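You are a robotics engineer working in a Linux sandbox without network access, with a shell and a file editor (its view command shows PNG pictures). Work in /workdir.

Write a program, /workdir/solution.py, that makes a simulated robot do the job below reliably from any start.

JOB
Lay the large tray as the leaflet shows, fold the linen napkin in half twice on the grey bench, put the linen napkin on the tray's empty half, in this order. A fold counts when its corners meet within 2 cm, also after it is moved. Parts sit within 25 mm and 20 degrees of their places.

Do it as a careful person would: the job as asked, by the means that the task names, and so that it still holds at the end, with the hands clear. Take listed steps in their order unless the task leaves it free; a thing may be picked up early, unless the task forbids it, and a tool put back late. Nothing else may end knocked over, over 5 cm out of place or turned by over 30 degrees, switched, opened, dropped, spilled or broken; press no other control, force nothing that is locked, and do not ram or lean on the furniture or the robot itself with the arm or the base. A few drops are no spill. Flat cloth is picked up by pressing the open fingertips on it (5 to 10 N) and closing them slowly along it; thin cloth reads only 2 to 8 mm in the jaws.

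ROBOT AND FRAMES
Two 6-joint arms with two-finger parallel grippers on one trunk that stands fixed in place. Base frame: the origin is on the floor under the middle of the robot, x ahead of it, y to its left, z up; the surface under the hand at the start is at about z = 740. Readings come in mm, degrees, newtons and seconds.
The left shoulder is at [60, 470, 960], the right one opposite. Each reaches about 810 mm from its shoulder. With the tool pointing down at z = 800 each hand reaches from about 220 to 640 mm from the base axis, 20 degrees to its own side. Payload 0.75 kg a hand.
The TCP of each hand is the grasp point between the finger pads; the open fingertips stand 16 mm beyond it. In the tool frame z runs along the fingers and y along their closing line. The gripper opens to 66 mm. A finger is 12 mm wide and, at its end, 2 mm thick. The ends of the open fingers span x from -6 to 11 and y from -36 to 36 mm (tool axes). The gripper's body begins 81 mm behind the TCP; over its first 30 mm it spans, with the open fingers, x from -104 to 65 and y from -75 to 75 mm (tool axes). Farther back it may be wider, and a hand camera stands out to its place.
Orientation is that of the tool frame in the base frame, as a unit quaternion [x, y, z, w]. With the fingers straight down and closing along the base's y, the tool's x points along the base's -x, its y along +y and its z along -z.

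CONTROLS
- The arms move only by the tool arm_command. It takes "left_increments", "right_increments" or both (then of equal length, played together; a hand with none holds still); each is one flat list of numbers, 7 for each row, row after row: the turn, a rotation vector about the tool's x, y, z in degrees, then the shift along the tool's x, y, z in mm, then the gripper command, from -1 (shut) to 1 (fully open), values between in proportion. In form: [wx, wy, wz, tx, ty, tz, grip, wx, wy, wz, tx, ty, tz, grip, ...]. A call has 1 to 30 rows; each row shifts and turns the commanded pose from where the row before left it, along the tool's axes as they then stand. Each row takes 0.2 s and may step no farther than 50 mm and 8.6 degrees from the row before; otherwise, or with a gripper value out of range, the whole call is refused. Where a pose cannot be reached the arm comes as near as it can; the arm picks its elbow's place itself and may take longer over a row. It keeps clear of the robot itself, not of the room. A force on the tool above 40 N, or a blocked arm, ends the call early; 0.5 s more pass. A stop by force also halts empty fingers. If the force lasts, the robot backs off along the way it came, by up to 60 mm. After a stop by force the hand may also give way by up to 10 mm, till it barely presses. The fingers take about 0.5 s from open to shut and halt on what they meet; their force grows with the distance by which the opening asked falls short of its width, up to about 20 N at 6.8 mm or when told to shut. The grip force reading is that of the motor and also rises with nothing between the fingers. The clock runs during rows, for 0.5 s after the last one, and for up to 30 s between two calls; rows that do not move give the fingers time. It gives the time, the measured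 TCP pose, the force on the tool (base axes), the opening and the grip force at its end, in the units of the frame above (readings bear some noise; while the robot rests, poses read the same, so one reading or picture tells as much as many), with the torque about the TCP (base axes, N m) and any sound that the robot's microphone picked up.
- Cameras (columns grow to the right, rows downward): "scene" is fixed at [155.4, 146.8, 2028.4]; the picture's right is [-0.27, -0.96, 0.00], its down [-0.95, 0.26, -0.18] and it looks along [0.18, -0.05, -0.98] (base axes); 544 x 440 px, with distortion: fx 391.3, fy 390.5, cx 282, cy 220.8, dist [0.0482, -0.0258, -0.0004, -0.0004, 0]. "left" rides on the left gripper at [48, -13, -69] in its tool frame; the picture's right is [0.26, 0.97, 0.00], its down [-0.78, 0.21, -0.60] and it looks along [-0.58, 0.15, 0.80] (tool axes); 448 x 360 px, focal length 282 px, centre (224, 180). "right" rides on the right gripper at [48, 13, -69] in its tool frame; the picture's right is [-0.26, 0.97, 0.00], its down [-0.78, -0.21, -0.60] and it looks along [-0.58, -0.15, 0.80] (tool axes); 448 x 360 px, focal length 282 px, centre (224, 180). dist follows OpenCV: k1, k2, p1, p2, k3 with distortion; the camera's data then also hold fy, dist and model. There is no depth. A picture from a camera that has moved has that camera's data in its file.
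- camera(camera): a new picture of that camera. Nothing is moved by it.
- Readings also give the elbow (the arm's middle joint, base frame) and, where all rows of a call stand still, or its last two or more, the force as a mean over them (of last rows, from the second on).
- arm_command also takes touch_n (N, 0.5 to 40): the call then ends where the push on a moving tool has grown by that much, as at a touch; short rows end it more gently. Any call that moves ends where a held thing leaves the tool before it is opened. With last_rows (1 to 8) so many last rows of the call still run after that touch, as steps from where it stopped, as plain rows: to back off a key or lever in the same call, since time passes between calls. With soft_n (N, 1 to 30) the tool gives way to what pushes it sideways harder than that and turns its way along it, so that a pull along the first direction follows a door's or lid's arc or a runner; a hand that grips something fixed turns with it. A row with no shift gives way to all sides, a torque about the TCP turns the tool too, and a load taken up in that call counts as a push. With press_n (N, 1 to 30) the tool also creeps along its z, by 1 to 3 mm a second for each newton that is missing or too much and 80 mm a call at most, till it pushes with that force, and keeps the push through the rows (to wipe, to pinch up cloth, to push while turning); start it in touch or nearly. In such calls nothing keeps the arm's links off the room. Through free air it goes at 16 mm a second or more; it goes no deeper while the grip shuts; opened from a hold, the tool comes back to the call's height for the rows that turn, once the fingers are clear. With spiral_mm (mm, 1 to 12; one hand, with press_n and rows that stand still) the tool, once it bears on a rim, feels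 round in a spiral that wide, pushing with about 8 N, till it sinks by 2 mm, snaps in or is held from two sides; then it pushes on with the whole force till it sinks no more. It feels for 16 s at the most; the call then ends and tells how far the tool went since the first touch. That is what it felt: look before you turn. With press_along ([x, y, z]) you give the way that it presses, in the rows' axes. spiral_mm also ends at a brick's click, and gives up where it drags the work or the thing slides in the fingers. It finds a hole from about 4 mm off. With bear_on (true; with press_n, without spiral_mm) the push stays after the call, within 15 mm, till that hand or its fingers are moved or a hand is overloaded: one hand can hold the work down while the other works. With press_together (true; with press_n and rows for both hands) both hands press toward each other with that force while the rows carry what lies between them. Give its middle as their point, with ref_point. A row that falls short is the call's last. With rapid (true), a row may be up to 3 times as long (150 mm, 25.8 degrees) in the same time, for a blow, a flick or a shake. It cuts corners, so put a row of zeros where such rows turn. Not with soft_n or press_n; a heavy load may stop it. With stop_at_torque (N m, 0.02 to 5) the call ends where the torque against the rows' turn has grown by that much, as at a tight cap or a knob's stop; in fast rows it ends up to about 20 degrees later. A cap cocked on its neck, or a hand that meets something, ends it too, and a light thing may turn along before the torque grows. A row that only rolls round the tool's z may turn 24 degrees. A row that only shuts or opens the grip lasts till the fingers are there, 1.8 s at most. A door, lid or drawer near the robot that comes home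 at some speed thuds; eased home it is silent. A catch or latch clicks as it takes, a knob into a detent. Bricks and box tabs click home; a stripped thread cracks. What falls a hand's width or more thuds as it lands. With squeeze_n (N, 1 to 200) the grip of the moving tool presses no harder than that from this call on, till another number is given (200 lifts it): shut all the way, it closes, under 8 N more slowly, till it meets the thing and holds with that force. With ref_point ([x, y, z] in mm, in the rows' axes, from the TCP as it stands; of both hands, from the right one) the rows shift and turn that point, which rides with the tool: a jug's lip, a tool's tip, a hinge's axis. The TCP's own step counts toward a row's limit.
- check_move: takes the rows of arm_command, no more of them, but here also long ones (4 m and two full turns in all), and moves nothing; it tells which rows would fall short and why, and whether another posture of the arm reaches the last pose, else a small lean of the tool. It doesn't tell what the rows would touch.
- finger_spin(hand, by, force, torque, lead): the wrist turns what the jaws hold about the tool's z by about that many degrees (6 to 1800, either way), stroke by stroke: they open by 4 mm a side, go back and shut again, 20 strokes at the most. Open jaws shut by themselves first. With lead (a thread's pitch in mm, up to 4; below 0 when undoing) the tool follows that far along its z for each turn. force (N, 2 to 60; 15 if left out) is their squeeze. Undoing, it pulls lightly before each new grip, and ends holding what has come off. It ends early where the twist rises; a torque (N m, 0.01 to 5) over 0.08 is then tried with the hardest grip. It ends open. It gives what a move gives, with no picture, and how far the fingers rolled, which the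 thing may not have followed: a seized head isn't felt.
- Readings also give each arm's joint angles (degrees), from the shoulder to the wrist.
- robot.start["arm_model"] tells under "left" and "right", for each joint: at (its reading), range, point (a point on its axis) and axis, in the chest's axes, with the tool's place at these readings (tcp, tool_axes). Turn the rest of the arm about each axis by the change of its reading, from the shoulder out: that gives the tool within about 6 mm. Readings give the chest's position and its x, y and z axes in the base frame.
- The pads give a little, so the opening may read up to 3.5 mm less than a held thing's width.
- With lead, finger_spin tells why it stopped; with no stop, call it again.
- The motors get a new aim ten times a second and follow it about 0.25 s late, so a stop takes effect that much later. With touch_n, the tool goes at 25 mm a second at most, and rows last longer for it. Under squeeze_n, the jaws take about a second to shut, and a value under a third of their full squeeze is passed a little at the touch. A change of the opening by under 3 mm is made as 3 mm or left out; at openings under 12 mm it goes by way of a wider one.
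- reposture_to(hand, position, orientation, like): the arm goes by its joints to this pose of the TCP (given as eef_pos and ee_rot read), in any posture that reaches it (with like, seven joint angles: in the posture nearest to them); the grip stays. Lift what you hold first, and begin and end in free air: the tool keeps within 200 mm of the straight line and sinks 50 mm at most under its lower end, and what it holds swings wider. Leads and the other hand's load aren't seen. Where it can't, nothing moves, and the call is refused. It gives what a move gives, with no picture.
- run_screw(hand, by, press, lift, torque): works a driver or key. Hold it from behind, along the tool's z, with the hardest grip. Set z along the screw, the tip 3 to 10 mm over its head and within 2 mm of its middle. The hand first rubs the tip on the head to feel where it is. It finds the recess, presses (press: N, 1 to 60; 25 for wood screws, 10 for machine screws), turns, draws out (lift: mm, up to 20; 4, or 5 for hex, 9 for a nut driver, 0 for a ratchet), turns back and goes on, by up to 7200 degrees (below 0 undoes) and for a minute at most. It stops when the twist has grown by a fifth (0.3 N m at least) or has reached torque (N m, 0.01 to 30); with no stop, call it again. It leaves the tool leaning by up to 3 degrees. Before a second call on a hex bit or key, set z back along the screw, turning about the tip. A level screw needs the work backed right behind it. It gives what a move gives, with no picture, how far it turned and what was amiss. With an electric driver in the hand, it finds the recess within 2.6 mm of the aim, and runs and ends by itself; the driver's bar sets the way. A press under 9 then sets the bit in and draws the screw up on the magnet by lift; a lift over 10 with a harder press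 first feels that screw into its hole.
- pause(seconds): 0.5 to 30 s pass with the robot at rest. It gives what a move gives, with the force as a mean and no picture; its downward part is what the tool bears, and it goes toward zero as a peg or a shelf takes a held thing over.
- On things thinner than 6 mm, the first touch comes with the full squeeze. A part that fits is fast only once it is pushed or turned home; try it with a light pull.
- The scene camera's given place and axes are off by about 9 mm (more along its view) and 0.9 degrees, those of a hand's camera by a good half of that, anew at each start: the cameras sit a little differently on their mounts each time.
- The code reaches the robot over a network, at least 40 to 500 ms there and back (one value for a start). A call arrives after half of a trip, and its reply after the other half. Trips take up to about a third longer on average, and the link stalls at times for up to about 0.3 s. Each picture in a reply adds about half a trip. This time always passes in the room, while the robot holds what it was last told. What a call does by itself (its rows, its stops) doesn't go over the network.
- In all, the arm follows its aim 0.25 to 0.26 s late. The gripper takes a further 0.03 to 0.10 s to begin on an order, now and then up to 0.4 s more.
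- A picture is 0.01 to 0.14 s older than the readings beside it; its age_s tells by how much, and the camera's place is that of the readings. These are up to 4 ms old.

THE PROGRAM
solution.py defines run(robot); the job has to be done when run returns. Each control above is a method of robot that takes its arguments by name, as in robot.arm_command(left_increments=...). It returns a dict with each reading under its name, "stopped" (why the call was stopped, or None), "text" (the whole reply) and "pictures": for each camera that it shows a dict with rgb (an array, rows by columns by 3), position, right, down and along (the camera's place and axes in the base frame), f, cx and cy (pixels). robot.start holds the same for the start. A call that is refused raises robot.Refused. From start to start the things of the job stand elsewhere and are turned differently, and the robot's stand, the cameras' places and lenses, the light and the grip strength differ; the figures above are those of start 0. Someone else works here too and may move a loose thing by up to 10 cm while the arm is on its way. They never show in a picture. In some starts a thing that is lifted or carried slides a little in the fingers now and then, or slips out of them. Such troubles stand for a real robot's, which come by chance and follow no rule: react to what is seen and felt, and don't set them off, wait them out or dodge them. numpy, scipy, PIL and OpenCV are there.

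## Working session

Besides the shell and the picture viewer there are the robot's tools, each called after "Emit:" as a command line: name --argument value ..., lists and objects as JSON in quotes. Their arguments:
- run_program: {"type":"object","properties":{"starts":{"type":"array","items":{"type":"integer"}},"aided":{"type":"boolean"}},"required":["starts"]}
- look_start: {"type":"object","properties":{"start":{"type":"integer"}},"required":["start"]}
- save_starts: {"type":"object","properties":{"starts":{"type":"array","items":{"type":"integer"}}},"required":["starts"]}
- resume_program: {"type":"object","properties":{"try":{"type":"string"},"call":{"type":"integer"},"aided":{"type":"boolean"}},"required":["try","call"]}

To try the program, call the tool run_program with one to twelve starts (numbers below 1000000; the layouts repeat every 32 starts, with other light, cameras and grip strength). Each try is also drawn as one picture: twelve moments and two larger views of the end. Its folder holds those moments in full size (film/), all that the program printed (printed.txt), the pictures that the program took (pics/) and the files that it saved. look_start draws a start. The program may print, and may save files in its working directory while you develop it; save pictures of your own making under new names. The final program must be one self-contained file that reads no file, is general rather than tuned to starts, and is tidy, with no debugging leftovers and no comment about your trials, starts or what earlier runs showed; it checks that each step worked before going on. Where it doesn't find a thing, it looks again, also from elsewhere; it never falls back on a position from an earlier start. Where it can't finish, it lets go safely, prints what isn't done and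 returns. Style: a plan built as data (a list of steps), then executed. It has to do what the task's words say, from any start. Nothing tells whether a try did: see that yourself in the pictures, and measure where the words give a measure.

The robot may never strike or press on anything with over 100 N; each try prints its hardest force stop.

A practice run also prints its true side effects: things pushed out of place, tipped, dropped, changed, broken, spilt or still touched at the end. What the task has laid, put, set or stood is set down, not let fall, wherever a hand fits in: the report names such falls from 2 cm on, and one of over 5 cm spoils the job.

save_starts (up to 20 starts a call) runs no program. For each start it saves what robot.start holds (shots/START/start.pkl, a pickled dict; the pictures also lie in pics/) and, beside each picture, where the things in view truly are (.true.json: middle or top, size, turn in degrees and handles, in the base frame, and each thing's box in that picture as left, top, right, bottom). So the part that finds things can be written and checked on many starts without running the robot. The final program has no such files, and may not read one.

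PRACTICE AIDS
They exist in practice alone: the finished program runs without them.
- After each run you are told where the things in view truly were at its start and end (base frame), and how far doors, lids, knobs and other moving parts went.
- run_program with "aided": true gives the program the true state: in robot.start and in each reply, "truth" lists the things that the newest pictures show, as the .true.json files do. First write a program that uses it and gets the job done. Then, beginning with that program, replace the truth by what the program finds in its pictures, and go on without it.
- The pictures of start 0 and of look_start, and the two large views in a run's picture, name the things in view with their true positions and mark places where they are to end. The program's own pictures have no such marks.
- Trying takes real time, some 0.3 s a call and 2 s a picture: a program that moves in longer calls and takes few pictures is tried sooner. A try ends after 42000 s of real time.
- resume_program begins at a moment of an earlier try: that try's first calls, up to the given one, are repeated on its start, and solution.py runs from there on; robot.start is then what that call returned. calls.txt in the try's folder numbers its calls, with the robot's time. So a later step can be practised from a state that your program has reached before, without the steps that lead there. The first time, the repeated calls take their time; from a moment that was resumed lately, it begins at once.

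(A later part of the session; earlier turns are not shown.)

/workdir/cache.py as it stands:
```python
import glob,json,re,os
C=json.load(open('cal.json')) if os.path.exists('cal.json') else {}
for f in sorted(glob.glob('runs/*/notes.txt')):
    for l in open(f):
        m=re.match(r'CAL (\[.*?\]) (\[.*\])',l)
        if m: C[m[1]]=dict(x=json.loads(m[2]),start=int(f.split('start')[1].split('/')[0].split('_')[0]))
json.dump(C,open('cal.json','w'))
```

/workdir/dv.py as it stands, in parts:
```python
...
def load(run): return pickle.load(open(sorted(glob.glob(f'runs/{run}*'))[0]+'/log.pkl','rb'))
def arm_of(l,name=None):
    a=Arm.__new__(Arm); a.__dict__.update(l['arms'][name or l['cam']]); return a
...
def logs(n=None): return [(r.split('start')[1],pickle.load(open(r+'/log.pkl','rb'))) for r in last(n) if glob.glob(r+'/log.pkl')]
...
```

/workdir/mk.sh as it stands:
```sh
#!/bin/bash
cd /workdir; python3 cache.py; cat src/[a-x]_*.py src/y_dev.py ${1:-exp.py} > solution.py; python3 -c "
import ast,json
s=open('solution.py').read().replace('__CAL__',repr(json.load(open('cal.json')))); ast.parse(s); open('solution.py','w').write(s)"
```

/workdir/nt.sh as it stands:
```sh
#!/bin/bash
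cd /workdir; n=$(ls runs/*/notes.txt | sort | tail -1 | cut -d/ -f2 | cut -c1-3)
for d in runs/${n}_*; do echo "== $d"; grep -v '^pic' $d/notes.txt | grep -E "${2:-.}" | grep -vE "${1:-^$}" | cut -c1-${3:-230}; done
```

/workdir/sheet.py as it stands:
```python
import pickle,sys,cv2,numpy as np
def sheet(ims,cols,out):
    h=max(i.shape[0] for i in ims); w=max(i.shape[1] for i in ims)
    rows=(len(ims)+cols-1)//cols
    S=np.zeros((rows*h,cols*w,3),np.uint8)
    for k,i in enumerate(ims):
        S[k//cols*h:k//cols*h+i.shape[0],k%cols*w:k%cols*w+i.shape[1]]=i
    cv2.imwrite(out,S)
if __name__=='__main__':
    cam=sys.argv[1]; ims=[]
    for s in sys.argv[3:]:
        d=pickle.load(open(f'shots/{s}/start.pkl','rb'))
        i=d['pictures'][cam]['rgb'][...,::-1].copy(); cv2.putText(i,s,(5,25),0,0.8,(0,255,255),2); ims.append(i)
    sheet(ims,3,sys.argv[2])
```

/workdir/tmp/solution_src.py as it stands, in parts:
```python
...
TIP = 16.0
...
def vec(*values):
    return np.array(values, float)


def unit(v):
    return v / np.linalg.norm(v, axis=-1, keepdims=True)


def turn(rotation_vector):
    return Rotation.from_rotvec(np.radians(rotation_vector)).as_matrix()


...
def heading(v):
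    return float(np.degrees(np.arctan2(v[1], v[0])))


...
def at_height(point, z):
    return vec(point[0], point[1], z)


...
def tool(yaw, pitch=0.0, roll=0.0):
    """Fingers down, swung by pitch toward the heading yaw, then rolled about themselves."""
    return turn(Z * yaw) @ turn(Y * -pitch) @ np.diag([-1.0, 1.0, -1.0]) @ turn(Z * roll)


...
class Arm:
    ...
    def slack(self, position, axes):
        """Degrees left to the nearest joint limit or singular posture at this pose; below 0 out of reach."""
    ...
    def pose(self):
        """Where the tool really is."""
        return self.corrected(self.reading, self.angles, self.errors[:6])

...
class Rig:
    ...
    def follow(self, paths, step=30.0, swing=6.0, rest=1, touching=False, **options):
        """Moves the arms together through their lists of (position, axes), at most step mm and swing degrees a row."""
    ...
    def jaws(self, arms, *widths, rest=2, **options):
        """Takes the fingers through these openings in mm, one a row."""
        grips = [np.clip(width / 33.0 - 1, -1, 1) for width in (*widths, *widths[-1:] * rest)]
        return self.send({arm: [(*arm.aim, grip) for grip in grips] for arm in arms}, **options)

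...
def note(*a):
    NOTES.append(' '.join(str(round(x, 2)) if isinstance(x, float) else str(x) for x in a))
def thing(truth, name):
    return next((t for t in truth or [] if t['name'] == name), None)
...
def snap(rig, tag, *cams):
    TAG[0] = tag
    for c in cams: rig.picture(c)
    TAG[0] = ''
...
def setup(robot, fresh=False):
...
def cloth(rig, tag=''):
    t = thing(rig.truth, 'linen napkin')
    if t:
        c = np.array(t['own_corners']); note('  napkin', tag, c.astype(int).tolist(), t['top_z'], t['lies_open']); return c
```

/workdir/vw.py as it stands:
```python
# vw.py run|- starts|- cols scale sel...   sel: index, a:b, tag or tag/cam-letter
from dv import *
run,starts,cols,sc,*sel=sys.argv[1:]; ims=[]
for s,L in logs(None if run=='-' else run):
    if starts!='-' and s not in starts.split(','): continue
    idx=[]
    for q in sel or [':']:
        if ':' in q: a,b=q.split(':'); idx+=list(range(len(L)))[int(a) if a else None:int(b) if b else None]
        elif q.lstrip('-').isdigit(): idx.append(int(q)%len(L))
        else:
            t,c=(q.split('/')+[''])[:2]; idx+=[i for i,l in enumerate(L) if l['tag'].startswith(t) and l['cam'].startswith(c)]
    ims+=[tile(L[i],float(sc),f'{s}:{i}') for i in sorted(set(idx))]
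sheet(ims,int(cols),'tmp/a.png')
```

```bash
cd /workdir && ./nt.sh 'above' . 250; python3 vw.py - - 5 0.8 shut hang laid end
```

```text
== runs/011_start1
  napkin  [[305, 85, 740], [315, -195, 740], [595, -185, 740], [585, 95, 740]] 740.0 1.0
variant 0 pitch 9
press left [ 3.4 -4.7  0.5] [-0.6 -1.  -0.1] [-9.9  8.9  8.2]
press right [0.4 1.1 0.3] [ 0.3 -0.4  0.2] [-4.8 -2.8  9.3]
.0, 87.3, 9.6, 46.2, -66.7] | right_elbow: [262.1, -331.9, 1144.0] | left joints allow a turn about the tool's z of: [120.0, -220.0] | right joints allow a turn about the tool's z of: [240.0, -100.0] | chest position: [-0.1, -0.1, 960.1] | chest axes
shut left [ 5.2 -7.5  0.2] [-1.  -1.4 -0.3] [-5.1  4.3 10. ] 0.0
shut right [2.8 2.  0.2] [ 0.8 -0.8  0. ] [-1.3 -0.2 10.4] 0.0
  napkin pinched [[334, 85, 740], [340, -195, 740], [588, -195, 740], [597, 85, 740]] 740.0 0.95
  napkin hang [[325, 92, 740], [342, -187, 740], [585, -179, 740], [578, 101, 740]] 753.0 0.91
[0.0, 0.0]
  napkin laid [[325, 92, 740], [342, -187, 740], [585, -179, 740], [578, 101, 740]] 753.0 0.91
[(0.0, array([2.6, 0.5, 4.5])), (0.0, array([-0.3, -3.6,  3.5]))]
  napkin end [[325, 92, 740], [342, -187, 740], [585, -179, 740], [578, 101, 740]] 753.0 0.91
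RESULT [253.   9.   0.] [243.   8.   0.]
== runs/011_start129
  napkin  [[305, 85, 740], [315, -195, 740], [595, -185, 740], [585, 95, 740]] 740.0 1.0
variant 4 pitch 9
press left [ 0.9  0.6 -0.2] [-0.1 -0.2 -0.3] [-2.7  3.   9.3]
press right [ 2.7  4.  -0.7] [ 0.7 -0.7 -0. ] [-7.4 -4.2  8.2]
.0, 87.5, 9.8, 45.7, -67.9] | right_elbow: [263.0, -334.1, 1144.7] | left joints allow a turn about the tool's z of: [120.0, -220.0] | right joints allow a turn about the tool's z of: [240.0, -100.0] | chest position: [-0.3, -0.0, 959.9] | chest axes
shut left [ 0.4 -2.9 -0. ] [-0.5 -0.6  0. ] [-0.7  0.3 10.5] 0.0
shut right [ 5.9  5.  -0.8] [ 1.2 -1.1  0. ] [-4.5 -2.3 10.1] 1.5
  napkin pinched [[327, 84, 740], [348, -195, 747], [591, -180, 740], [569, 99, 740]] 759.0 0.89
  napkin hang [[331, 1, 740], [417, -242, 785], [542, -242, 781], [569, 27, 740]] 866.0 0.57
[0.0, 1.5]
  napkin laid [[336, 19, 740], [414, -238, 740], [411, -257, 773], [558, -26, 740]] 777.0 0.56
[(0.0, array([ 4. , -1.4,  5.7])), (1.5, array([ 2.7, -1.6,  6.6]))]
  napkin end [[336, 19, 740], [414, -238, 740], [410, -260, 768], [560, -28, 740]] 776.0 0.57
RESULT [224. -47.   0.] [ -4. -22.  28.]
== runs/011_start161
  napkin  [[305, 85, 740], [315, -195, 740], [595, -185, 740], [585, 95, 740]] 740.0 1.0
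variant 5 pitch 9
press left [ 2.9 -2.5 -0.6] [-0.6 -0.3  0.1] [-9.3  9.8  8.7]
press right [ 3.5  1.7 -0.2] [ 1.  -0.5  0.2] [-1.8 -1.7  8.7]
.0, 86.3, 9.3, 46.0, -65.6] | right_elbow: [261.2, -328.8, 1142.0] | left joints allow a turn about the tool's z of: [120.0, -220.0] | right joints allow a turn about the tool's z of: [240.0, -110.0] | chest position: [-0.1, -0.1, 959.9] | chest axes
shut left [ 2.8 -5.1 -0.6] [-0.9 -0.7  0.3] [-6.7  6.4  9.7] 0.0
shut right [ 4.3  3.6 -0.5] [ 1.1 -1.   0.2] [-3.8 -2.4 10.3] 0.0
  napkin pinched [[329, 85, 740], [339, -195, 740], [602, -190, 740], [600, 90, 740]] 756.0 0.98
  napkin hang [[322, 90, 740], [337, -190, 740], [600, -181, 740], [593, 99, 740]] 752.0 0.98
[0.0, 0.0]
  napkin laid [[322, 90, 740], [337, -190, 740], [600, -181, 740], [593, 99, 740]] 752.0 0.98
[(0.0, array([ 0. , -5.3, 10.2])), (0.0, array([-4.7, -3.9,  3.4]))]
  napkin end [[319, 102, 740], [327, -178, 740], [590, -177, 740], [590, 103, 740]] 752.0 0.98
RESULT [271.   1.   0.] [263.   1.   0.]
== runs/011_start33
  napkin  [[305, 85, 740], [315, -195, 740], [595, -185, 740], [585, 95, 740]] 740.0 1.0
variant 1 pitch 9
press left [ 1.2 -2.   0.8] [-0.5 -0.6 -0.2] [-7.9  7.4  8.2]
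 | right_finger_force: 0.0 | right_joint angles: [34.5, 41.7, 0.0, 87.3, 9.2, 46.0, -65.9] | right_elbow: [260.9, -332.0, 1143.8] | left joints allow a turn about the tool's z of: [120.0, -220.0] | chest position: [-0.3, 0.1, 959.9] | chest axes: [[1
shut left [ 3.5 -4.7  0.6] [-0.8 -1.4  0.1] [-4.2  4.1 10.1] 1.7
press right [ 1.4  0.9 -0.9] [ 0.7 -0.3  0.2] [-0.2 -0.9  9.7]
 40.0 | right_finger_force: 0.0 | right_joint angles: [34.5, 41.7, 0.0, 87.4, 9.2, 45.9, -65.9] | right_elbow: [260.9, -332.0, 1143.8] | right joints allow a turn about the tool's z of: [240.0, -110.0] | chest position: [-0.4, -0.0, 959.9] | chest ax
shut right [ 1.6  2.  -1.1] [ 0.6 -0.6 -0.5] [-2.2 -1.5 10. ] 1.7
  napkin pinched [[331, 86, 740], [338, -194, 740], [585, -189, 740], [577, 91, 740]] 762.0 0.91
  napkin hang [[454, 86, 740], [456, -192, 752], [480, -195, 747], [489, 84, 740]] 869.0 0.1
[1.7, 1.7]
  napkin laid [[418, 90, 740], [430, -190, 740], [434, -192, 740], [429, 88, 740]] 757.0 0.44
[(1.7, array([2.6, 1.5, 4.8])), (1.7, array([ 4. , -0.2,  3. ]))]
  napkin end [[415, 88, 740], [431, -191, 740], [435, -193, 740], [426, 87, 740]] 756.0 0.46
RESULT [11. -1.  0.] [ 4. -2.  0.]
== runs/011_start65
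  napkin  [[305, 85, 740], [315, -195, 740], [595, -185, 740], [585, 95, 740]] 740.0 1.0
variant 2 pitch 9
press left [ 1.3 -1.3 -1. ] [-0.3 -0.4  0.1] [ 3.3 -1.7  9.2]
press right [ 1.  -0.1 -0.4] [ 0.  -0.2 -0.2] [-2.6 -0.7  9.4]
.7, 9.6, 46.3, -67.6] | right_elbow: [262.0, -334.0, 1145.1] | left joints allow a turn about the tool's z of: [120.0, -220.0] | right joints allow a turn about the tool's z of: [240.0, -100.0] | chest position: [-0.2, 0.1, 959.9] | chest axes: [[1.0
shut left [ 0.6 -3.7 -0.7] [-0.6 -0.8  0.1] [ 1.4 -1.3 10.7] 1.5
shut right [ 1.9 -0.4 -0.3] [ 0.4 -0.2 -0.1] [-3.8 -1.7 10. ] 1.5
  napkin pinched [[319, 82, 740], [335, -198, 740], [575, -189, 740], [569, 91, 740]] 762.0 0.9
  napkin hang [[452, 90, 745], [463, -189, 747], [476, -189, 755], [476, 90, 752]] 874.0 0.07
[1.5, 1.5]
  napkin laid [[418, 92, 740], [437, -188, 740], [436, -188, 741], [417, 92, 741]] 763.0 0.44
[(1.5, array([-1.5, -2.4,  9.2])), (1.5, array([4.5, 0.5, 4.5]))]
  napkin end [[419, 92, 740], [437, -188, 740], [435, -188, 741], [418, 92, 742]] 753.0 0.45
RESULT [-1.  0.  2.] [-2.  0.  1.]
== runs/011_start97
  napkin  [[305, 85, 740], [315, -195, 740], [595, -185, 740], [585, 95, 740]] 740.0 1.0
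variant 3 pitch 9
press left [ 0.8 -2.3 -1. ] [-0.2 -0.7 -0.1] [-0.6  1.   8.8]
press right [ 1.   1.  -0.3] [ 0.6 -0.2  0.1] [ 4.4  2.  11.5]
.0, 87.2, 9.2, 46.1, -66.2] | right_elbow: [260.8, -332.2, 1143.9] | left joints allow a turn about the tool's z of: [120.0, -220.0] | right joints allow a turn about the tool's z of: [240.0, -110.0] | chest position: [-0.3, -0.1, 959.9] | chest axes
shut left [ 1.1 -4.3 -1.4] [-0.5 -1.1  0.1] [-2.4  1.7 10.3] 1.6
shut right [ 1.   3.1 -0.6] [ 0.8 -0.7 -0.2] [ 0.   0.2 10.3] 0.0
  napkin pinched [[331, 85, 740], [343, -195, 740], [602, -167, 740], [551, 109, 744]] 761.0 0.9
  napkin hang [[414, 147, 770], [333, -116, 740], [584, -103, 740], [529, 134, 799]] 863.0 0.59
[1.6, 0.0]
  napkin laid [[387, 145, 744], [331, -124, 740], [549, -58, 740], [359, 146, 760]] 772.0 0.54
[(1.6, array([-0.9, -2.6,  8.7])), (0.0, array([-0.6, -5.4,  1.5]))]
  napkin end [[406, 147, 743], [327, -117, 740], [550, -69, 740], [380, 152, 753]] 764.0 0.55
RESULT [-26.   5.  10.] [223.  48.   0.]
```

View /workdir/tmp/a.png

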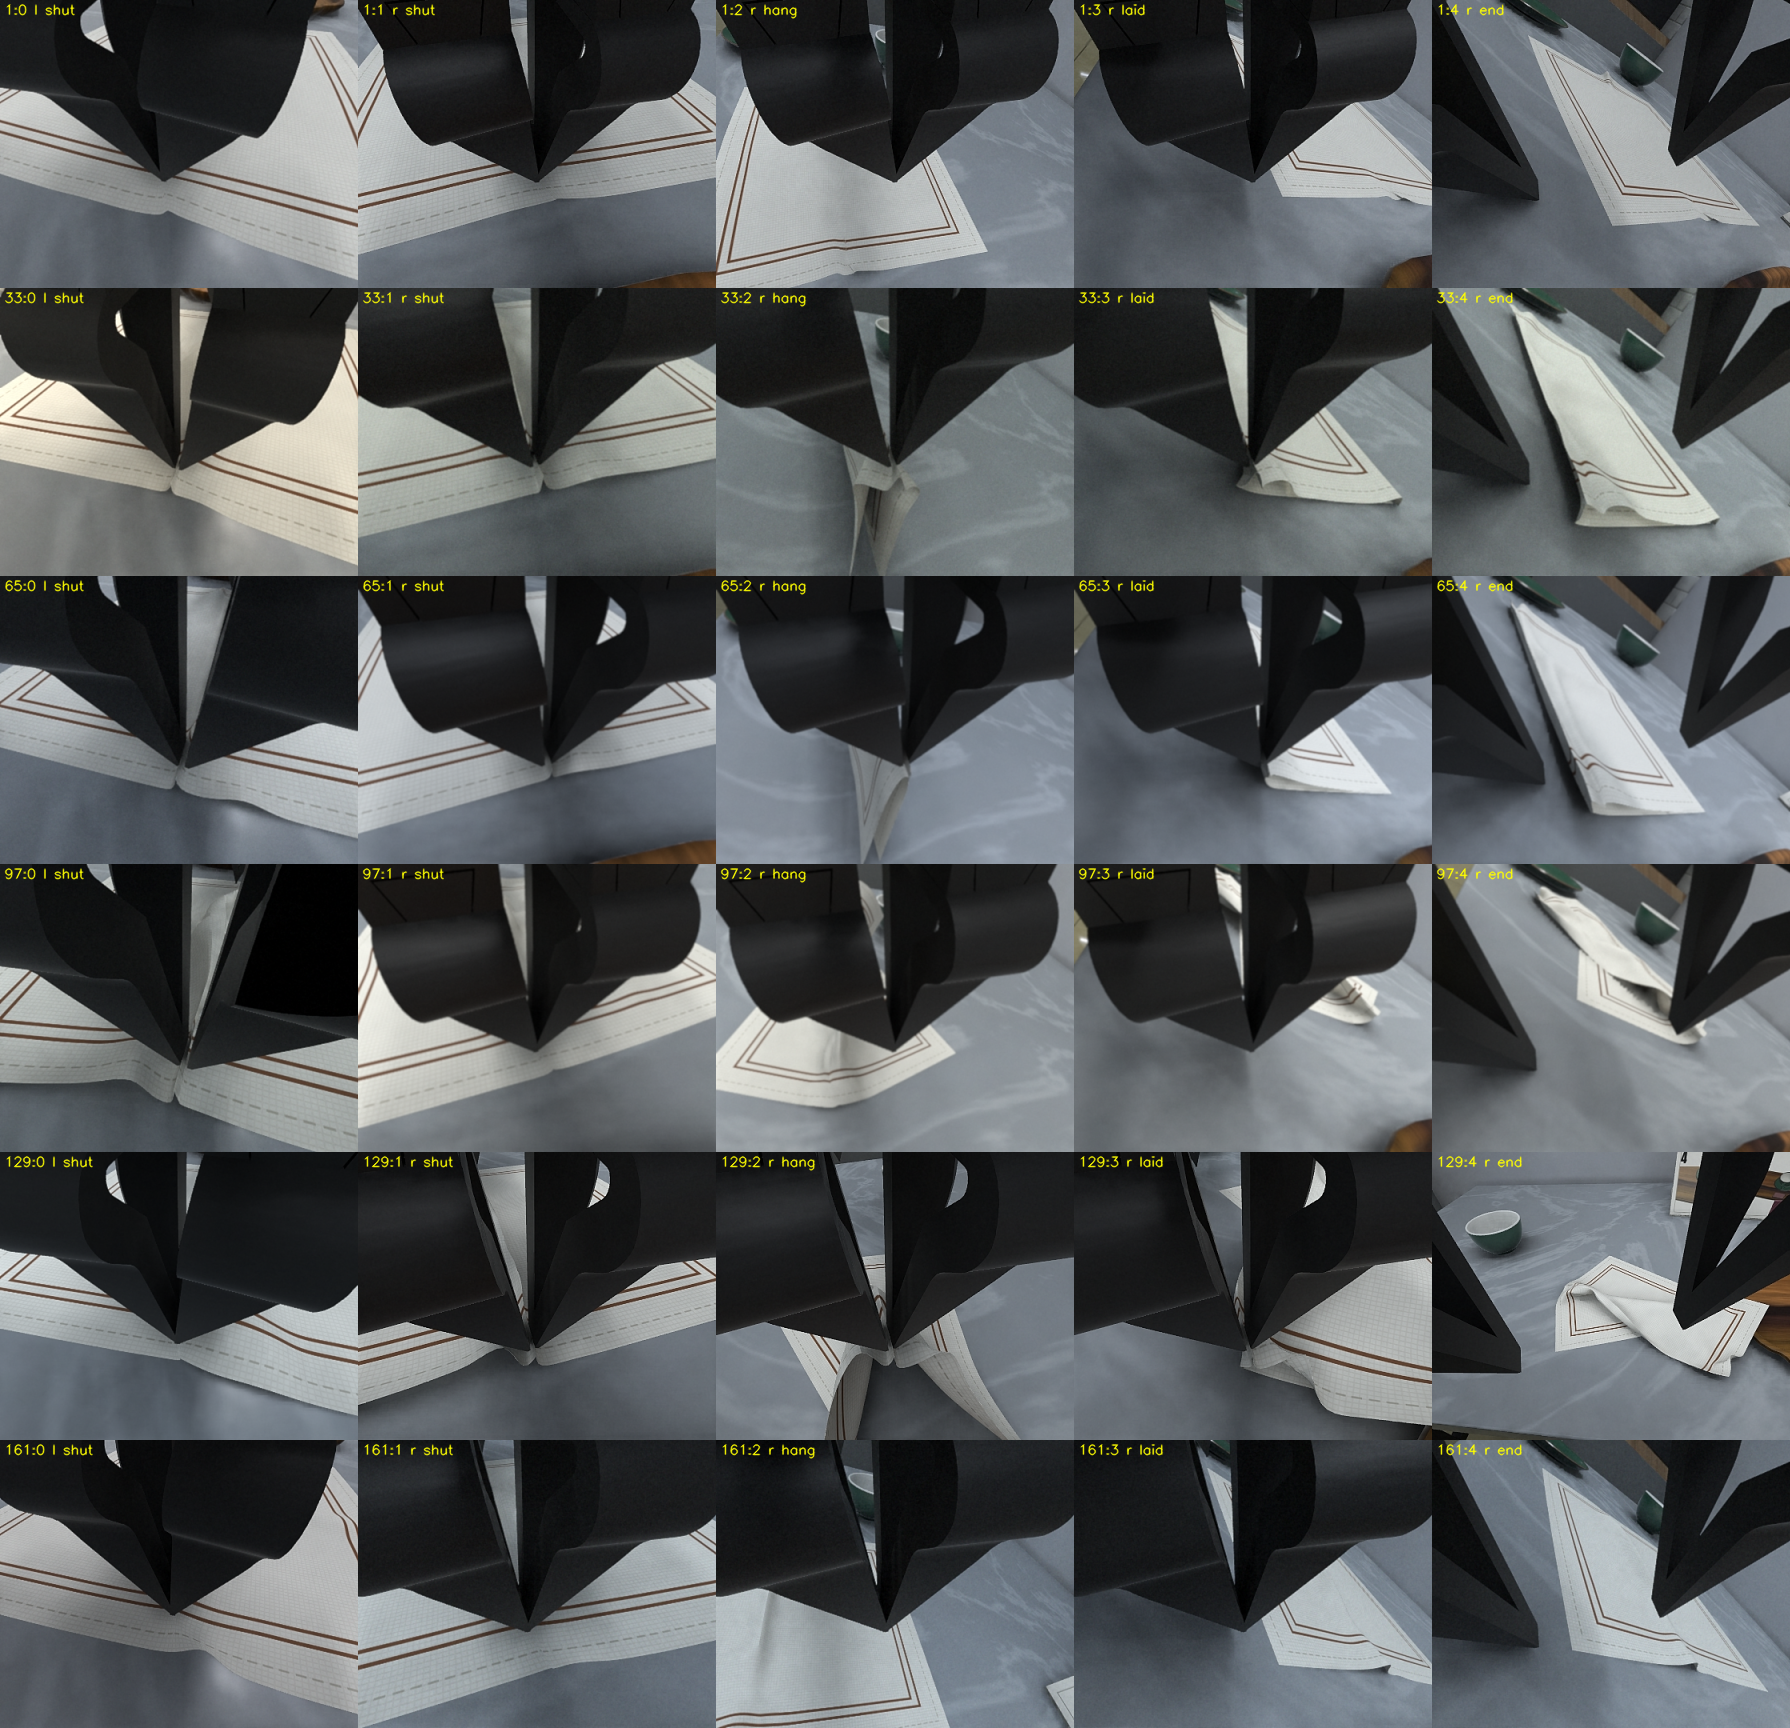

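```bash
cd /workdir && cat runs/011_start65/calls.txt | cut -c1-250; cat runs/011_start161/calls.txt | cut -c1-250 | tail -8; cat runs/011_start65/printed.txt; ls runs/011_start65/film runs/011_start65/pics
```

```text
1 3.0 s arm_command
2 5.4 s arm_command
3 7.0 s arm_command
4 8.5 s arm_command
5 9.7 s arm_command
6 10.9 s arm_command
7 12.1 s arm_command
8 15.2 s arm_command
9 15.3 s camera
10 15.4 s camera
11 19.0 s arm_command
12 19.1 s camera
13 24.3 s arm_command
14 24.4 s camera
15 25.8 s arm_command
16 27.0 s arm_command
17 31.8 s arm_command
18 33.0 s arm_command
19 33.1 s camera
12 19.5 s camera
13 25.2 s arm_command
14 25.3 s camera
15 26.7 s arm_command
16 27.5 s arm_command
17 32.1 s arm_command
18 33.1 s arm_command
19 33.2 s camera
runs/011_start65/film:
00_0s.png
01_5s.png
02_5s.png
03_11s.png
04_11s.png
05_19s.png
06_19s.png
07_24s.png
08_24s.png
09_32s.png
10_32s.png
11_33s.png

runs/011_start65/pics:
000_left.json
000_left.png
000_right.json
000_right.png
000_scene.json
000_scene.png
011_left.json
011_left.png
012_right.json
012_right.png
015_right.json
015_right.png
018_right.json
018_right.png
024_right.json
024_right.png
```

View /workdir/runs/011_start65/film.png

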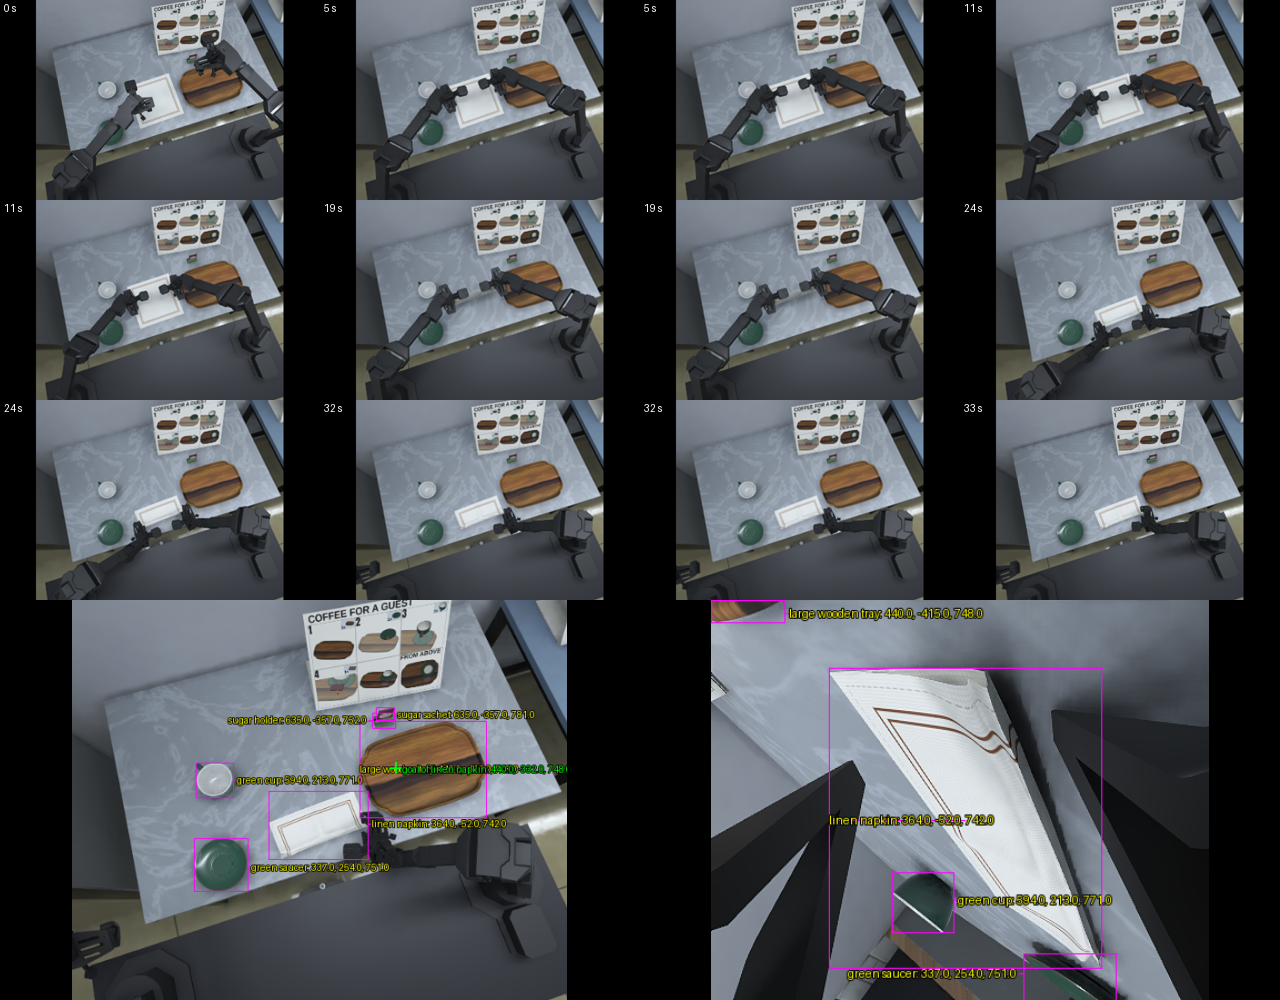

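```bash
cd /workdir && cat > t3.py <<'E'
from dv import *
import json
C=json.load(open('cal.json'))
xs=np.array([v['x'] for v in C.values() if v['start']%32==1]); np.set_printoptions(precision=2,suppress=True,linewidth=200)
print(xs[:,:6]); print(xs[:,12:18]); print(xs[:,9:12],xs[:,21:24])
m=xs.mean(0)
for run in ('010','011'):
  for s,L in logs(run):
    for l in L:
        if l['tag'] not in('shut','press'): continue
        a=arm_of(l); own=a.pose
        a.errors=m[:12] if a.name=='left' else m[12:24]
        p,R=a.pose
        # sign: + means the finger farther from the robot is higher
        y=R[:,1]*np.sign(R[:,1]@unit(p-a.shoulder)); y0=own[1][:,1]*np.sign(R[:,1]@unit(p-a.shoulder))
        print(run,s,a.name,l['tag'],'level own %.2f mean %.2f'%(np.degrees(y0[2]),np.degrees(y[2])),'radial %.2f'%(y@unit((p-a.shoulder)*[1,1,0])),'w',a.width, 'z %.1f'%(p+R@vec(6,0,16))[2])
E
python3 t3.py
```

```text
[[ 0.87 -0.04  0.29 -2.73 -0.67 -0.21]
 [ 1.09  0.05  0.19 -2.74 -0.53 -0.11]
 [ 0.89  0.12  0.19 -2.68 -0.73  0.27]
 [ 1.02 -0.03  0.25 -2.7  -0.63 -0.62]
 [ 1.09  0.13  0.19 -2.72 -0.56 -0.16]
 [ 0.97  0.22  0.07 -2.63 -0.6  -0.6 ]]
[[-0.31 -0.15  0.26  1.17 -0.12  1.75]
 [-0.17 -0.02  0.22  1.2  -0.15  2.11]
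 [-0.44  0.    0.13  1.19 -0.03  1.28]
 [-0.37  0.04  0.14  1.25 -0.09  1.09]
 [-0.22 -0.03  0.12  1.23 -0.03  1.68]
 [-0.4  -0.07  0.23  1.21 -0.09  1.5 ]]
[[-0.19  0.09  0.02]
 [-0.45 -0.01  0.  ]
 [-0.4  -0.23  0.01]
 [-0.37 -0.88  0.01]
 [-0.65 -0.11 -0.  ]
 [-0.06 -0.16 -0.  ]] [[ 0.12  0.02  0.03]
 [ 0.07  0.32  0.04]
 [ 0.36 -0.22  0.04]
 [ 0.13 -0.64  0.02]
 [ 0.27 -0.79  0.01]
 [-0.29 -0.07  0.03]]
010 1 left press level own 0.17 mean 0.15 radial 0.08 w 28.0 z 740.9
010 1 left shut level own 0.35 mean 0.33 radial 0.08 w 1.7 z 741.0
010 1 right press level own 0.05 mean 0.02 radial 0.29 w 27.9 z 740.5
010 1 right shut level own -0.01 mean -0.05 radial 0.28 w 1.4 z 740.6
010 33 left press level own 0.50 mean 0.36 radial 0.09 w 27.9 z 741.6
010 33 left shut level own 0.23 mean 0.10 radial 0.08 w 1.6 z 741.0
010 33 right press level own -0.06 mean -0.07 radial 0.28 w 27.9 z 740.7
010 33 right shut level own 0.12 mean 0.10 radial 0.28 w 1.4 z 740.6
010 65 left press level own 0.18 mean 0.20 radial 0.11 w 40.0 z 741.1
010 65 left shut level own 0.11 mean 0.13 radial 0.11 w 1.7 z 741.0
010 65 right press level own -0.08 mean -0.05 radial 0.31 w 40.0 z 740.6
010 65 right shut level own -0.02 mean 0.01 radial 0.30 w 1.5 z 740.3
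010 97 left press level own 0.64 mean 0.56 radial 0.77 w 26.0 z 741.4
010 97 left shut level own 1.24 mean 1.16 radial 0.77 w 0.0 z 741.2
010 97 right press level own 0.46 mean 0.47 radial 0.88 w 26.2 z 740.6
010 97 right shut level own 0.86 mean 0.86 radial 0.88 w 1.2 z 740.4
010 129 left press level own 0.76 mean 0.79 radial 0.63 w 26.0 z 741.4
010 129 left shut level own 1.23 mean 1.25 radial 0.64 w 1.5 z 741.3
010 129 right press level own 0.85 mean 0.78 radial 0.46 w 26.0 z 740.5
010 129 right shut level own 1.04 mean 0.97 radial 0.45 w 0.0 z 740.5
010 161 left press level own 0.10 mean 0.27 radial 0.11 w 20.7 z 741.0
010 161 left shut level own 0.11 mean 0.29 radial 0.11 w 0.4 z 741.1
010 161 right press level own -0.12 mean -0.16 radial 0.28 w 21.3 z 740.5
010 161 right shut level own -0.06 mean -0.10 radial 0.28 w 1.3 z 740.4
011 1 left shut level own 0.96 mean 0.90 radial 0.66 w 0.0 z 741.0
011 1 right shut level own 0.77 mean 0.72 radial 0.82 w 0.0 z 741.0
011 33 left shut level own 0.82 mean 0.70 radial 0.66 w 1.7 z 741.2
011 33 right shut level own 0.68 mean 0.64 radial 0.82 w 1.7 z 740.8
011 65 left shut level own 0.59 mean 0.66 radial 0.67 w 1.5 z 741.2
011 65 right shut level own 0.37 mean 0.40 radial 0.82 w 1.5 z 741.0
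011 97 left shut level own 0.56 mean 0.57 radial 0.66 w 1.6 z 740.8
011 97 right shut level own 0.82 mean 0.82 radial 0.82 w 0.0 z 740.8
011 129 left shut level own 0.45 mean 0.50 radial 0.67 w 0.0 z 741.2
011 129 right shut level own 1.16 mean 1.25 radial 0.83 w 1.5 z 741.0
011 161 left shut level own 0.98 mean 1.02 radial 0.67 w 0.0 z 741.2
011 161 right shut level own 1.08 mean 1.07 radial 0.81 w 0.0 z 741.1
```

```bash
cd /workdir
cat > pre.py <<'E'
def tip_pose(point, R):
    return point - R @ vec(6 if R[2, 0] < -0.05 else 0, 0, TIP + 1.5), R
def reachable(a, point, yaw, roll=0, least=0):
    for pitch in range(least, 50, 3):
        if a.slack(*tip_pose(point, tool(yaw, pitch, roll))) > 3: return pitch
def level(a, f):
    y = a.pose[1][:, 1]; return round(float(np.degrees(y[2] * np.sign(y @ f))), 2)
def quiet(rig):
    rig.truth = rig.robot.camera(camera='scene').get('truth'); return np.array(thing(rig.truth, 'linen napkin')['own_corners'])
E
cat pre.py > exp.py; cat >> exp.py <<'E'
@dev
def run(robot):
    rig = setup(robot)
    variant = [1, 33, 65, 97, 129, 161].index(rig.start_no)
    rig.follow({a: [(vec(400, a.side * 250, 900), tool(-a.side * 60))] for a in rig.arms})
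    c = cloth(rig)
    opening, force, pitch = [(40, 7, 9), (40, 13, 9), (60, 7, 9), (28, 7, 9), (40, 3, 9), (40, 7, 30)][variant]
    note('variant', opening, force, pitch)
    for a in rig.arms: a.grip = opening / 33 - 1
    for k, bias in enumerate((-0.7, -2.6, 0.6, -1.6, 0)):
        f = unit(c[3] - c[0] + c[2] - c[1]); l = np.cross(Z, f); yaw = heading(f)
        points = {rig.left: (c[0] + c[3]) / 2 - l * 15, rig.right: (c[1] + c[2]) / 2 + l * 15}
        poses = {a: tip_pose(at_height(points[a], 740), turn(-l * bias) @ tool(yaw - a.side * 90, pitch)) for a in rig.arms}
        for h, step in ((35, 25), (12, 8), (4, 5))[k > 0:]:
            rig.follow({a: [(p + Z * h, R)] for a, (p, R) in poses.items()}, step=step)
        rig.follow({a: [(p - Z * 3, R)] for a, (p, R) in poses.items()}, step=5, touching=True)
        down = [float(v) for v in -rig.left.aim[1][2] * vec(1, 0, 1)]
        rig.jaws(rig.arms, opening, press_n=force, press_along=down)
        l0 = [level(a, f) for a in rig.arms]; p0 = [a.pose[0] for a in rig.arms]
        rig.jaws(rig.arms, opening - 4, opening - 8, opening - 12, opening - 15, press_n=force, press_along=down)
        snap(rig, f'b{bias}', 'left', 'right'); c1 = np.array(thing(rig.truth, 'linen napkin')['own_corners']); d = (c1 - c) @ f
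        for i, a in enumerate(rig.arms):
            note(f"bias {bias} {a.name[0]} level {l0[i]} {level(a, f)} slide {(a.pose[0] - p0[i]) @ f:.1f} z {(a.pose[0] - poses[a][0])[2]:.1f} F {a.force[2]} near {d[i]:.0f} far {d[3 - i]:.0f}")
        rig.jaws(rig.arms, opening - 8, opening, opening + 4, press_n=force, press_along=down)
        rig.follow({a: [(p + Z * 30, R)] for a, (p, R) in poses.items()}, step=15)
        c = quiet(rig); note('    length', np.linalg.norm(c[3] - c[0]), np.linalg.norm(c[2] - c[1]))
E
./mk.sh
```

```text
(no output)
```

Emit:
run_program --starts '[1,33,65,97,129,161]' --aided true

```text
start 1: the program ran to its end; ended at 73 s after 52 calls; force stops 0; side effects: none; picture: runs/012_start1/film.png
truly, at the start (base frame, mm): green saucer middle [337.0, 254.0, 751.0], turned -117.0 degrees; green cup middle [594.0, 213.0, 771.0], turned 32.0 degrees; sugar sachet middle [635.0, -357.0, 781.0], turned -95.0 degrees; linen napkin middle [450.0, -50.0, 740.0], its own corners [[305.0, 85.0, 740.0], [315.0, -195.0, 740.0], [595.0, -185.0, 740.0], [585.0, 95.0, 740.0]], 100% lying open; grey bench top [610.0, -150.0, 740.0], turned -90.0 degrees; tray's empty half top [440.0, -332.0, 748.0], turned -90.0 degrees; microwave timer dial middle [600.0, 827.0, 1007.0], turned to 0.0 degrees (shut 0.0, open 300.0); microwave power dial middle [600.0, 827.0, 1104.0], turned to 180.0 degrees (shut 0.0, open 180.0); large wooden tray middle [440.0, -415.0, 748.0], turned -90.0 degrees; sugar holder middle [635.0, -357.0, 752.0], turned -95.0 degrees; leaflet middle [806.0, -377.0, 873.0], turned -96.0 degrees
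truly, at the end (base frame, mm): green saucer middle [395.0, 245.0, 751.0], turned -117.0 degrees; green cup middle [594.0, 213.0, 771.0], turned 32.0 degrees; sugar sachet middle [635.0, -357.0, 781.0], turned -95.0 degrees; linen napkin middle [442.0, -38.0, 741.0], its own corners [[299.0, 92.0, 740.0], [329.0, -187.0, 740.0], [577.0, -172.0, 740.0], [562.0, 108.0, 740.0]], 93% lying open; grey bench top [610.0, -150.0, 740.0], turned -90.0 degrees; tray's empty half top [440.0, -332.0, 748.0], turned -90.0 degrees; large wooden tray middle [440.0, -415.0, 748.0], turned -90.0 degrees; sugar holder middle [635.0, -357.0, 752.0], turned -95.0 degrees; leaflet middle [806.0, -377.0, 873.0], turned -96.0 degrees
truly, parts that move: microwave timer dial turns from 0 (shut) to 300 (open) degrees: 0 at the start, 0 to 0 on the way, 0 at the end; microwave power dial turns from 0 (shut) to 180 (open) degrees: 180 at the start, 180 to 180 on the way, 180 at the end

start 33: the program ran to its end; ended at 68 s after 52 calls; force stops 0; side effects: none; picture: runs/012_start33/film.png
truly, at the start (base frame, mm): green saucer middle [337.0, 254.0, 751.0], turned -117.0 degrees; green cup middle [594.0, 213.0, 771.0], turned 32.0 degrees; sugar sachet middle [635.0, -357.0, 781.0], turned -95.0 degrees; linen napkin middle [450.0, -50.0, 740.0], its own corners [[305.0, 85.0, 740.0], [315.0, -195.0, 740.0], [595.0, -185.0, 740.0], [585.0, 95.0, 740.0]], 100% lying open; grey bench top [610.0, -150.0, 740.0], turned -90.0 degrees; tray's empty half top [440.0, -332.0, 748.0], turned -90.0 degrees; large wooden tray middle [440.0, -415.0, 748.0], turned -90.0 degrees; sugar holder middle [635.0, -357.0, 752.0], turned -95.0 degrees; leaflet middle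 [806.0, -377.0, 873.0], turned -96.0 degrees
truly, at the end (base frame, mm): green saucer middle [337.0, 254.0, 751.0], turned -117.0 degrees; green cup middle [594.0, 213.0, 771.0], turned 32.0 degrees; sugar sachet middle [635.0, -357.0, 781.0], turned -95.0 degrees; linen napkin middle [428.0, -36.0, 742.0], its own corners [[304.0, 102.0, 740.0], [309.0, -178.0, 748.0], [558.0, -167.0, 743.0], [532.0, 111.0, 740.0]], 87% lying open; grey bench top [610.0, -150.0, 740.0], turned -90.0 degrees; tray's empty half top [440.0, -332.0, 748.0], turned -90.0 degrees; large wooden tray middle [440.0, -415.0, 748.0], turned -90.0 degrees; sugar holder middle [635.0, -357.0, 752.0], turned -95.0 degrees; leaflet middle [806.0, -377.0, 873.0], turned -96.0 degrees

start 65: the program ran to its end; ended at 62 s after 52 calls; force stops 0; side effects: none; picture: runs/012_start65/film.png
truly, at the start (base frame, mm): green saucer middle [337.0, 254.0, 751.0], turned -117.0 degrees; green cup middle [594.0, 213.0, 771.0], turned 32.0 degrees; sugar sachet middle [635.0, -357.0, 781.0], turned -95.0 degrees; linen napkin middle [450.0, -50.0, 740.0], its own corners [[305.0, 85.0, 740.0], [315.0, -195.0, 740.0], [595.0, -185.0, 740.0], [585.0, 95.0, 740.0]], 100% lying open; grey bench top [610.0, -150.0, 740.0], turned -90.0 degrees; tray's empty half top [440.0, -332.0, 748.0], turned -90.0 degrees; large wooden tray middle [440.0, -415.0, 748.0], turned -90.0 degrees; sugar holder middle [635.0, -357.0, 752.0], turned -95.0 degrees
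truly, at the end (base frame, mm): green saucer middle [337.0, 254.0, 751.0], turned -117.0 degrees; green cup middle [594.0, 213.0, 771.0], turned 32.0 degrees; sugar sachet middle [635.0, -357.0, 781.0], turned -95.0 degrees; linen napkin middle [437.0, -35.0, 741.0], its own corners [[286.0, 89.0, 740.0], [322.0, -189.0, 740.0], [585.0, -161.0, 740.0], [557.0, 118.0, 740.0]], 98% lying open; grey bench top [610.0, -150.0, 740.0], turned -90.0 degrees; large wooden tray middle [440.0, -415.0, 748.0], turned -90.0 degrees; sugar holder middle [635.0, -357.0, 752.0], turned -95.0 degrees; leaflet middle [806.0, -377.0, 873.0], turned -96.0 degrees

start 97: the program ran to its end; ended at 67 s after 52 calls; force stops 0; side effects: none; picture: runs/012_start97/film.png
truly, at the start (base frame, mm): green saucer middle [337.0, 254.0, 751.0], turned -117.0 degrees; green cup middle [594.0, 213.0, 771.0], turned 32.0 degrees; sugar sachet middle [635.0, -357.0, 781.0], turned -95.0 degrees; linen napkin middle [450.0, -50.0, 740.0], its own corners [[305.0, 85.0, 740.0], [315.0, -195.0, 740.0], [595.0, -185.0, 740.0], [585.0, 95.0, 740.0]], 100% lying open; grey bench top [610.0, -150.0, 740.0], turned -90.0 degrees; tray's empty half top [440.0, -332.0, 748.0], turned -90.0 degrees
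truly, at the end (base frame, mm): green saucer middle [337.0, 254.0, 751.0], turned -117.0 degrees; green cup middle [594.0, 213.0, 771.0], turned 32.0 degrees; sugar sachet middle [635.0, -357.0, 781.0], turned -95.0 degrees; linen napkin middle [443.0, -34.0, 742.0], its own corners [[309.0, 100.0, 740.0], [324.0, -180.0, 740.0], [580.0, -166.0, 740.0], [560.0, 113.0, 740.0]], 93% lying open; grey bench top [610.0, -150.0, 740.0], turned -90.0 degrees; large wooden tray middle [440.0, -415.0, 748.0], turned -90.0 degrees; sugar holder middle [635.0, -357.0, 752.0], turned -95.0 degrees; leaflet middle [806.0, -377.0, 873.0], turned -96.0 degrees

start 129: the program ran to its end; ended at 74 s after 52 calls; force stops 0; side effects: none; picture: runs/012_start129/film.png
truly, at the start (base frame, mm): green saucer middle [337.0, 254.0, 751.0], turned -117.0 degrees; green cup middle [594.0, 213.0, 771.0], turned 32.0 degrees; sugar sachet middle [635.0, -357.0, 781.0], turned -95.0 degrees; linen napkin middle [450.0, -50.0, 740.0], its own corners [[305.0, 85.0, 740.0], [315.0, -195.0, 740.0], [595.0, -185.0, 740.0], [585.0, 95.0, 740.0]], 100% lying open; grey bench top [610.0, -150.0, 740.0], turned -90.0 degrees; tray's empty half top [440.0, -332.0, 748.0], turned -90.0 degrees; large wooden tray middle [440.0, -415.0, 748.0], turned -90.0 degrees; sugar holder middle [635.0, -357.0, 752.0], turned -95.0 degrees
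truly, at the end (base frame, mm): green saucer middle [337.0, 254.0, 751.0], turned -117.0 degrees; green cup middle [594.0, 213.0, 771.0], turned 32.0 degrees; sugar sachet middle [635.0, -357.0, 781.0], turned -95.0 degrees; linen napkin middle [446.0, -41.0, 741.0], its own corners [[307.0, 91.0, 740.0], [325.0, -189.0, 740.0], [584.0, -174.0, 740.0], [570.0, 106.0, 740.0]], 96% lying open; grey bench top [610.0, -150.0, 740.0], turned -90.0 degrees; large wooden tray middle [440.0, -415.0, 748.0], turned -90.0 degrees; sugar holder middle [635.0, -357.0, 752.0], turned -95.0 degrees; leaflet middle [806.0, -377.0, 873.0], turned -96.0 degrees

start 161: the program ran to its end; ended at 66 s after 52 calls; force stops 0; side effects: none; picture: runs/012_start161/film.png
truly, at the start (base frame, mm): green saucer middle [337.0, 254.0, 751.0], turned -117.0 degrees; green cup middle [594.0, 213.0, 771.0], turned 32.0 degrees; sugar sachet middle [635.0, -357.0, 781.0], turned -95.0 degrees; linen napkin middle [450.0, -50.0, 740.0], its own corners [[305.0, 85.0, 740.0], [315.0, -195.0, 740.0], [595.0, -185.0, 740.0], [585.0, 95.0, 740.0]], 100% lying open; grey bench top [610.0, -150.0, 740.0], turned -90.0 degrees; tray's empty half top [440.0, -332.0, 748.0], turned -90.0 degrees; large wooden tray middle [440.0, -415.0, 748.0], turned -90.0 degrees; sugar holder middle [635.0, -357.0, 752.0], turned -95.0 degrees
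truly, at the end (base frame, mm): green saucer middle [337.0, 254.0, 751.0], turned -117.0 degrees; green cup middle [594.0, 213.0, 771.0], turned 32.0 degrees; sugar sachet middle [635.0, -357.0, 781.0], turned -95.0 degrees; linen napkin middle [443.0, -33.0, 742.0], its own corners [[303.0, 98.0, 741.0], [324.0, -181.0, 740.0], [580.0, -166.0, 740.0], [563.0, 114.0, 740.0]], 94% lying open; grey bench top [610.0, -150.0, 740.0], turned -90.0 degrees; tray's empty half top [440.0, -332.0, 748.0], turned -90.0 degrees; large wooden tray middle [440.0, -415.0, 748.0], turned -90.0 degrees; sugar holder middle [635.0, -357.0, 752.0], turned -95.0 degrees; leaflet middle [806.0, -377.0, 873.0], turned -96.0 degrees
```

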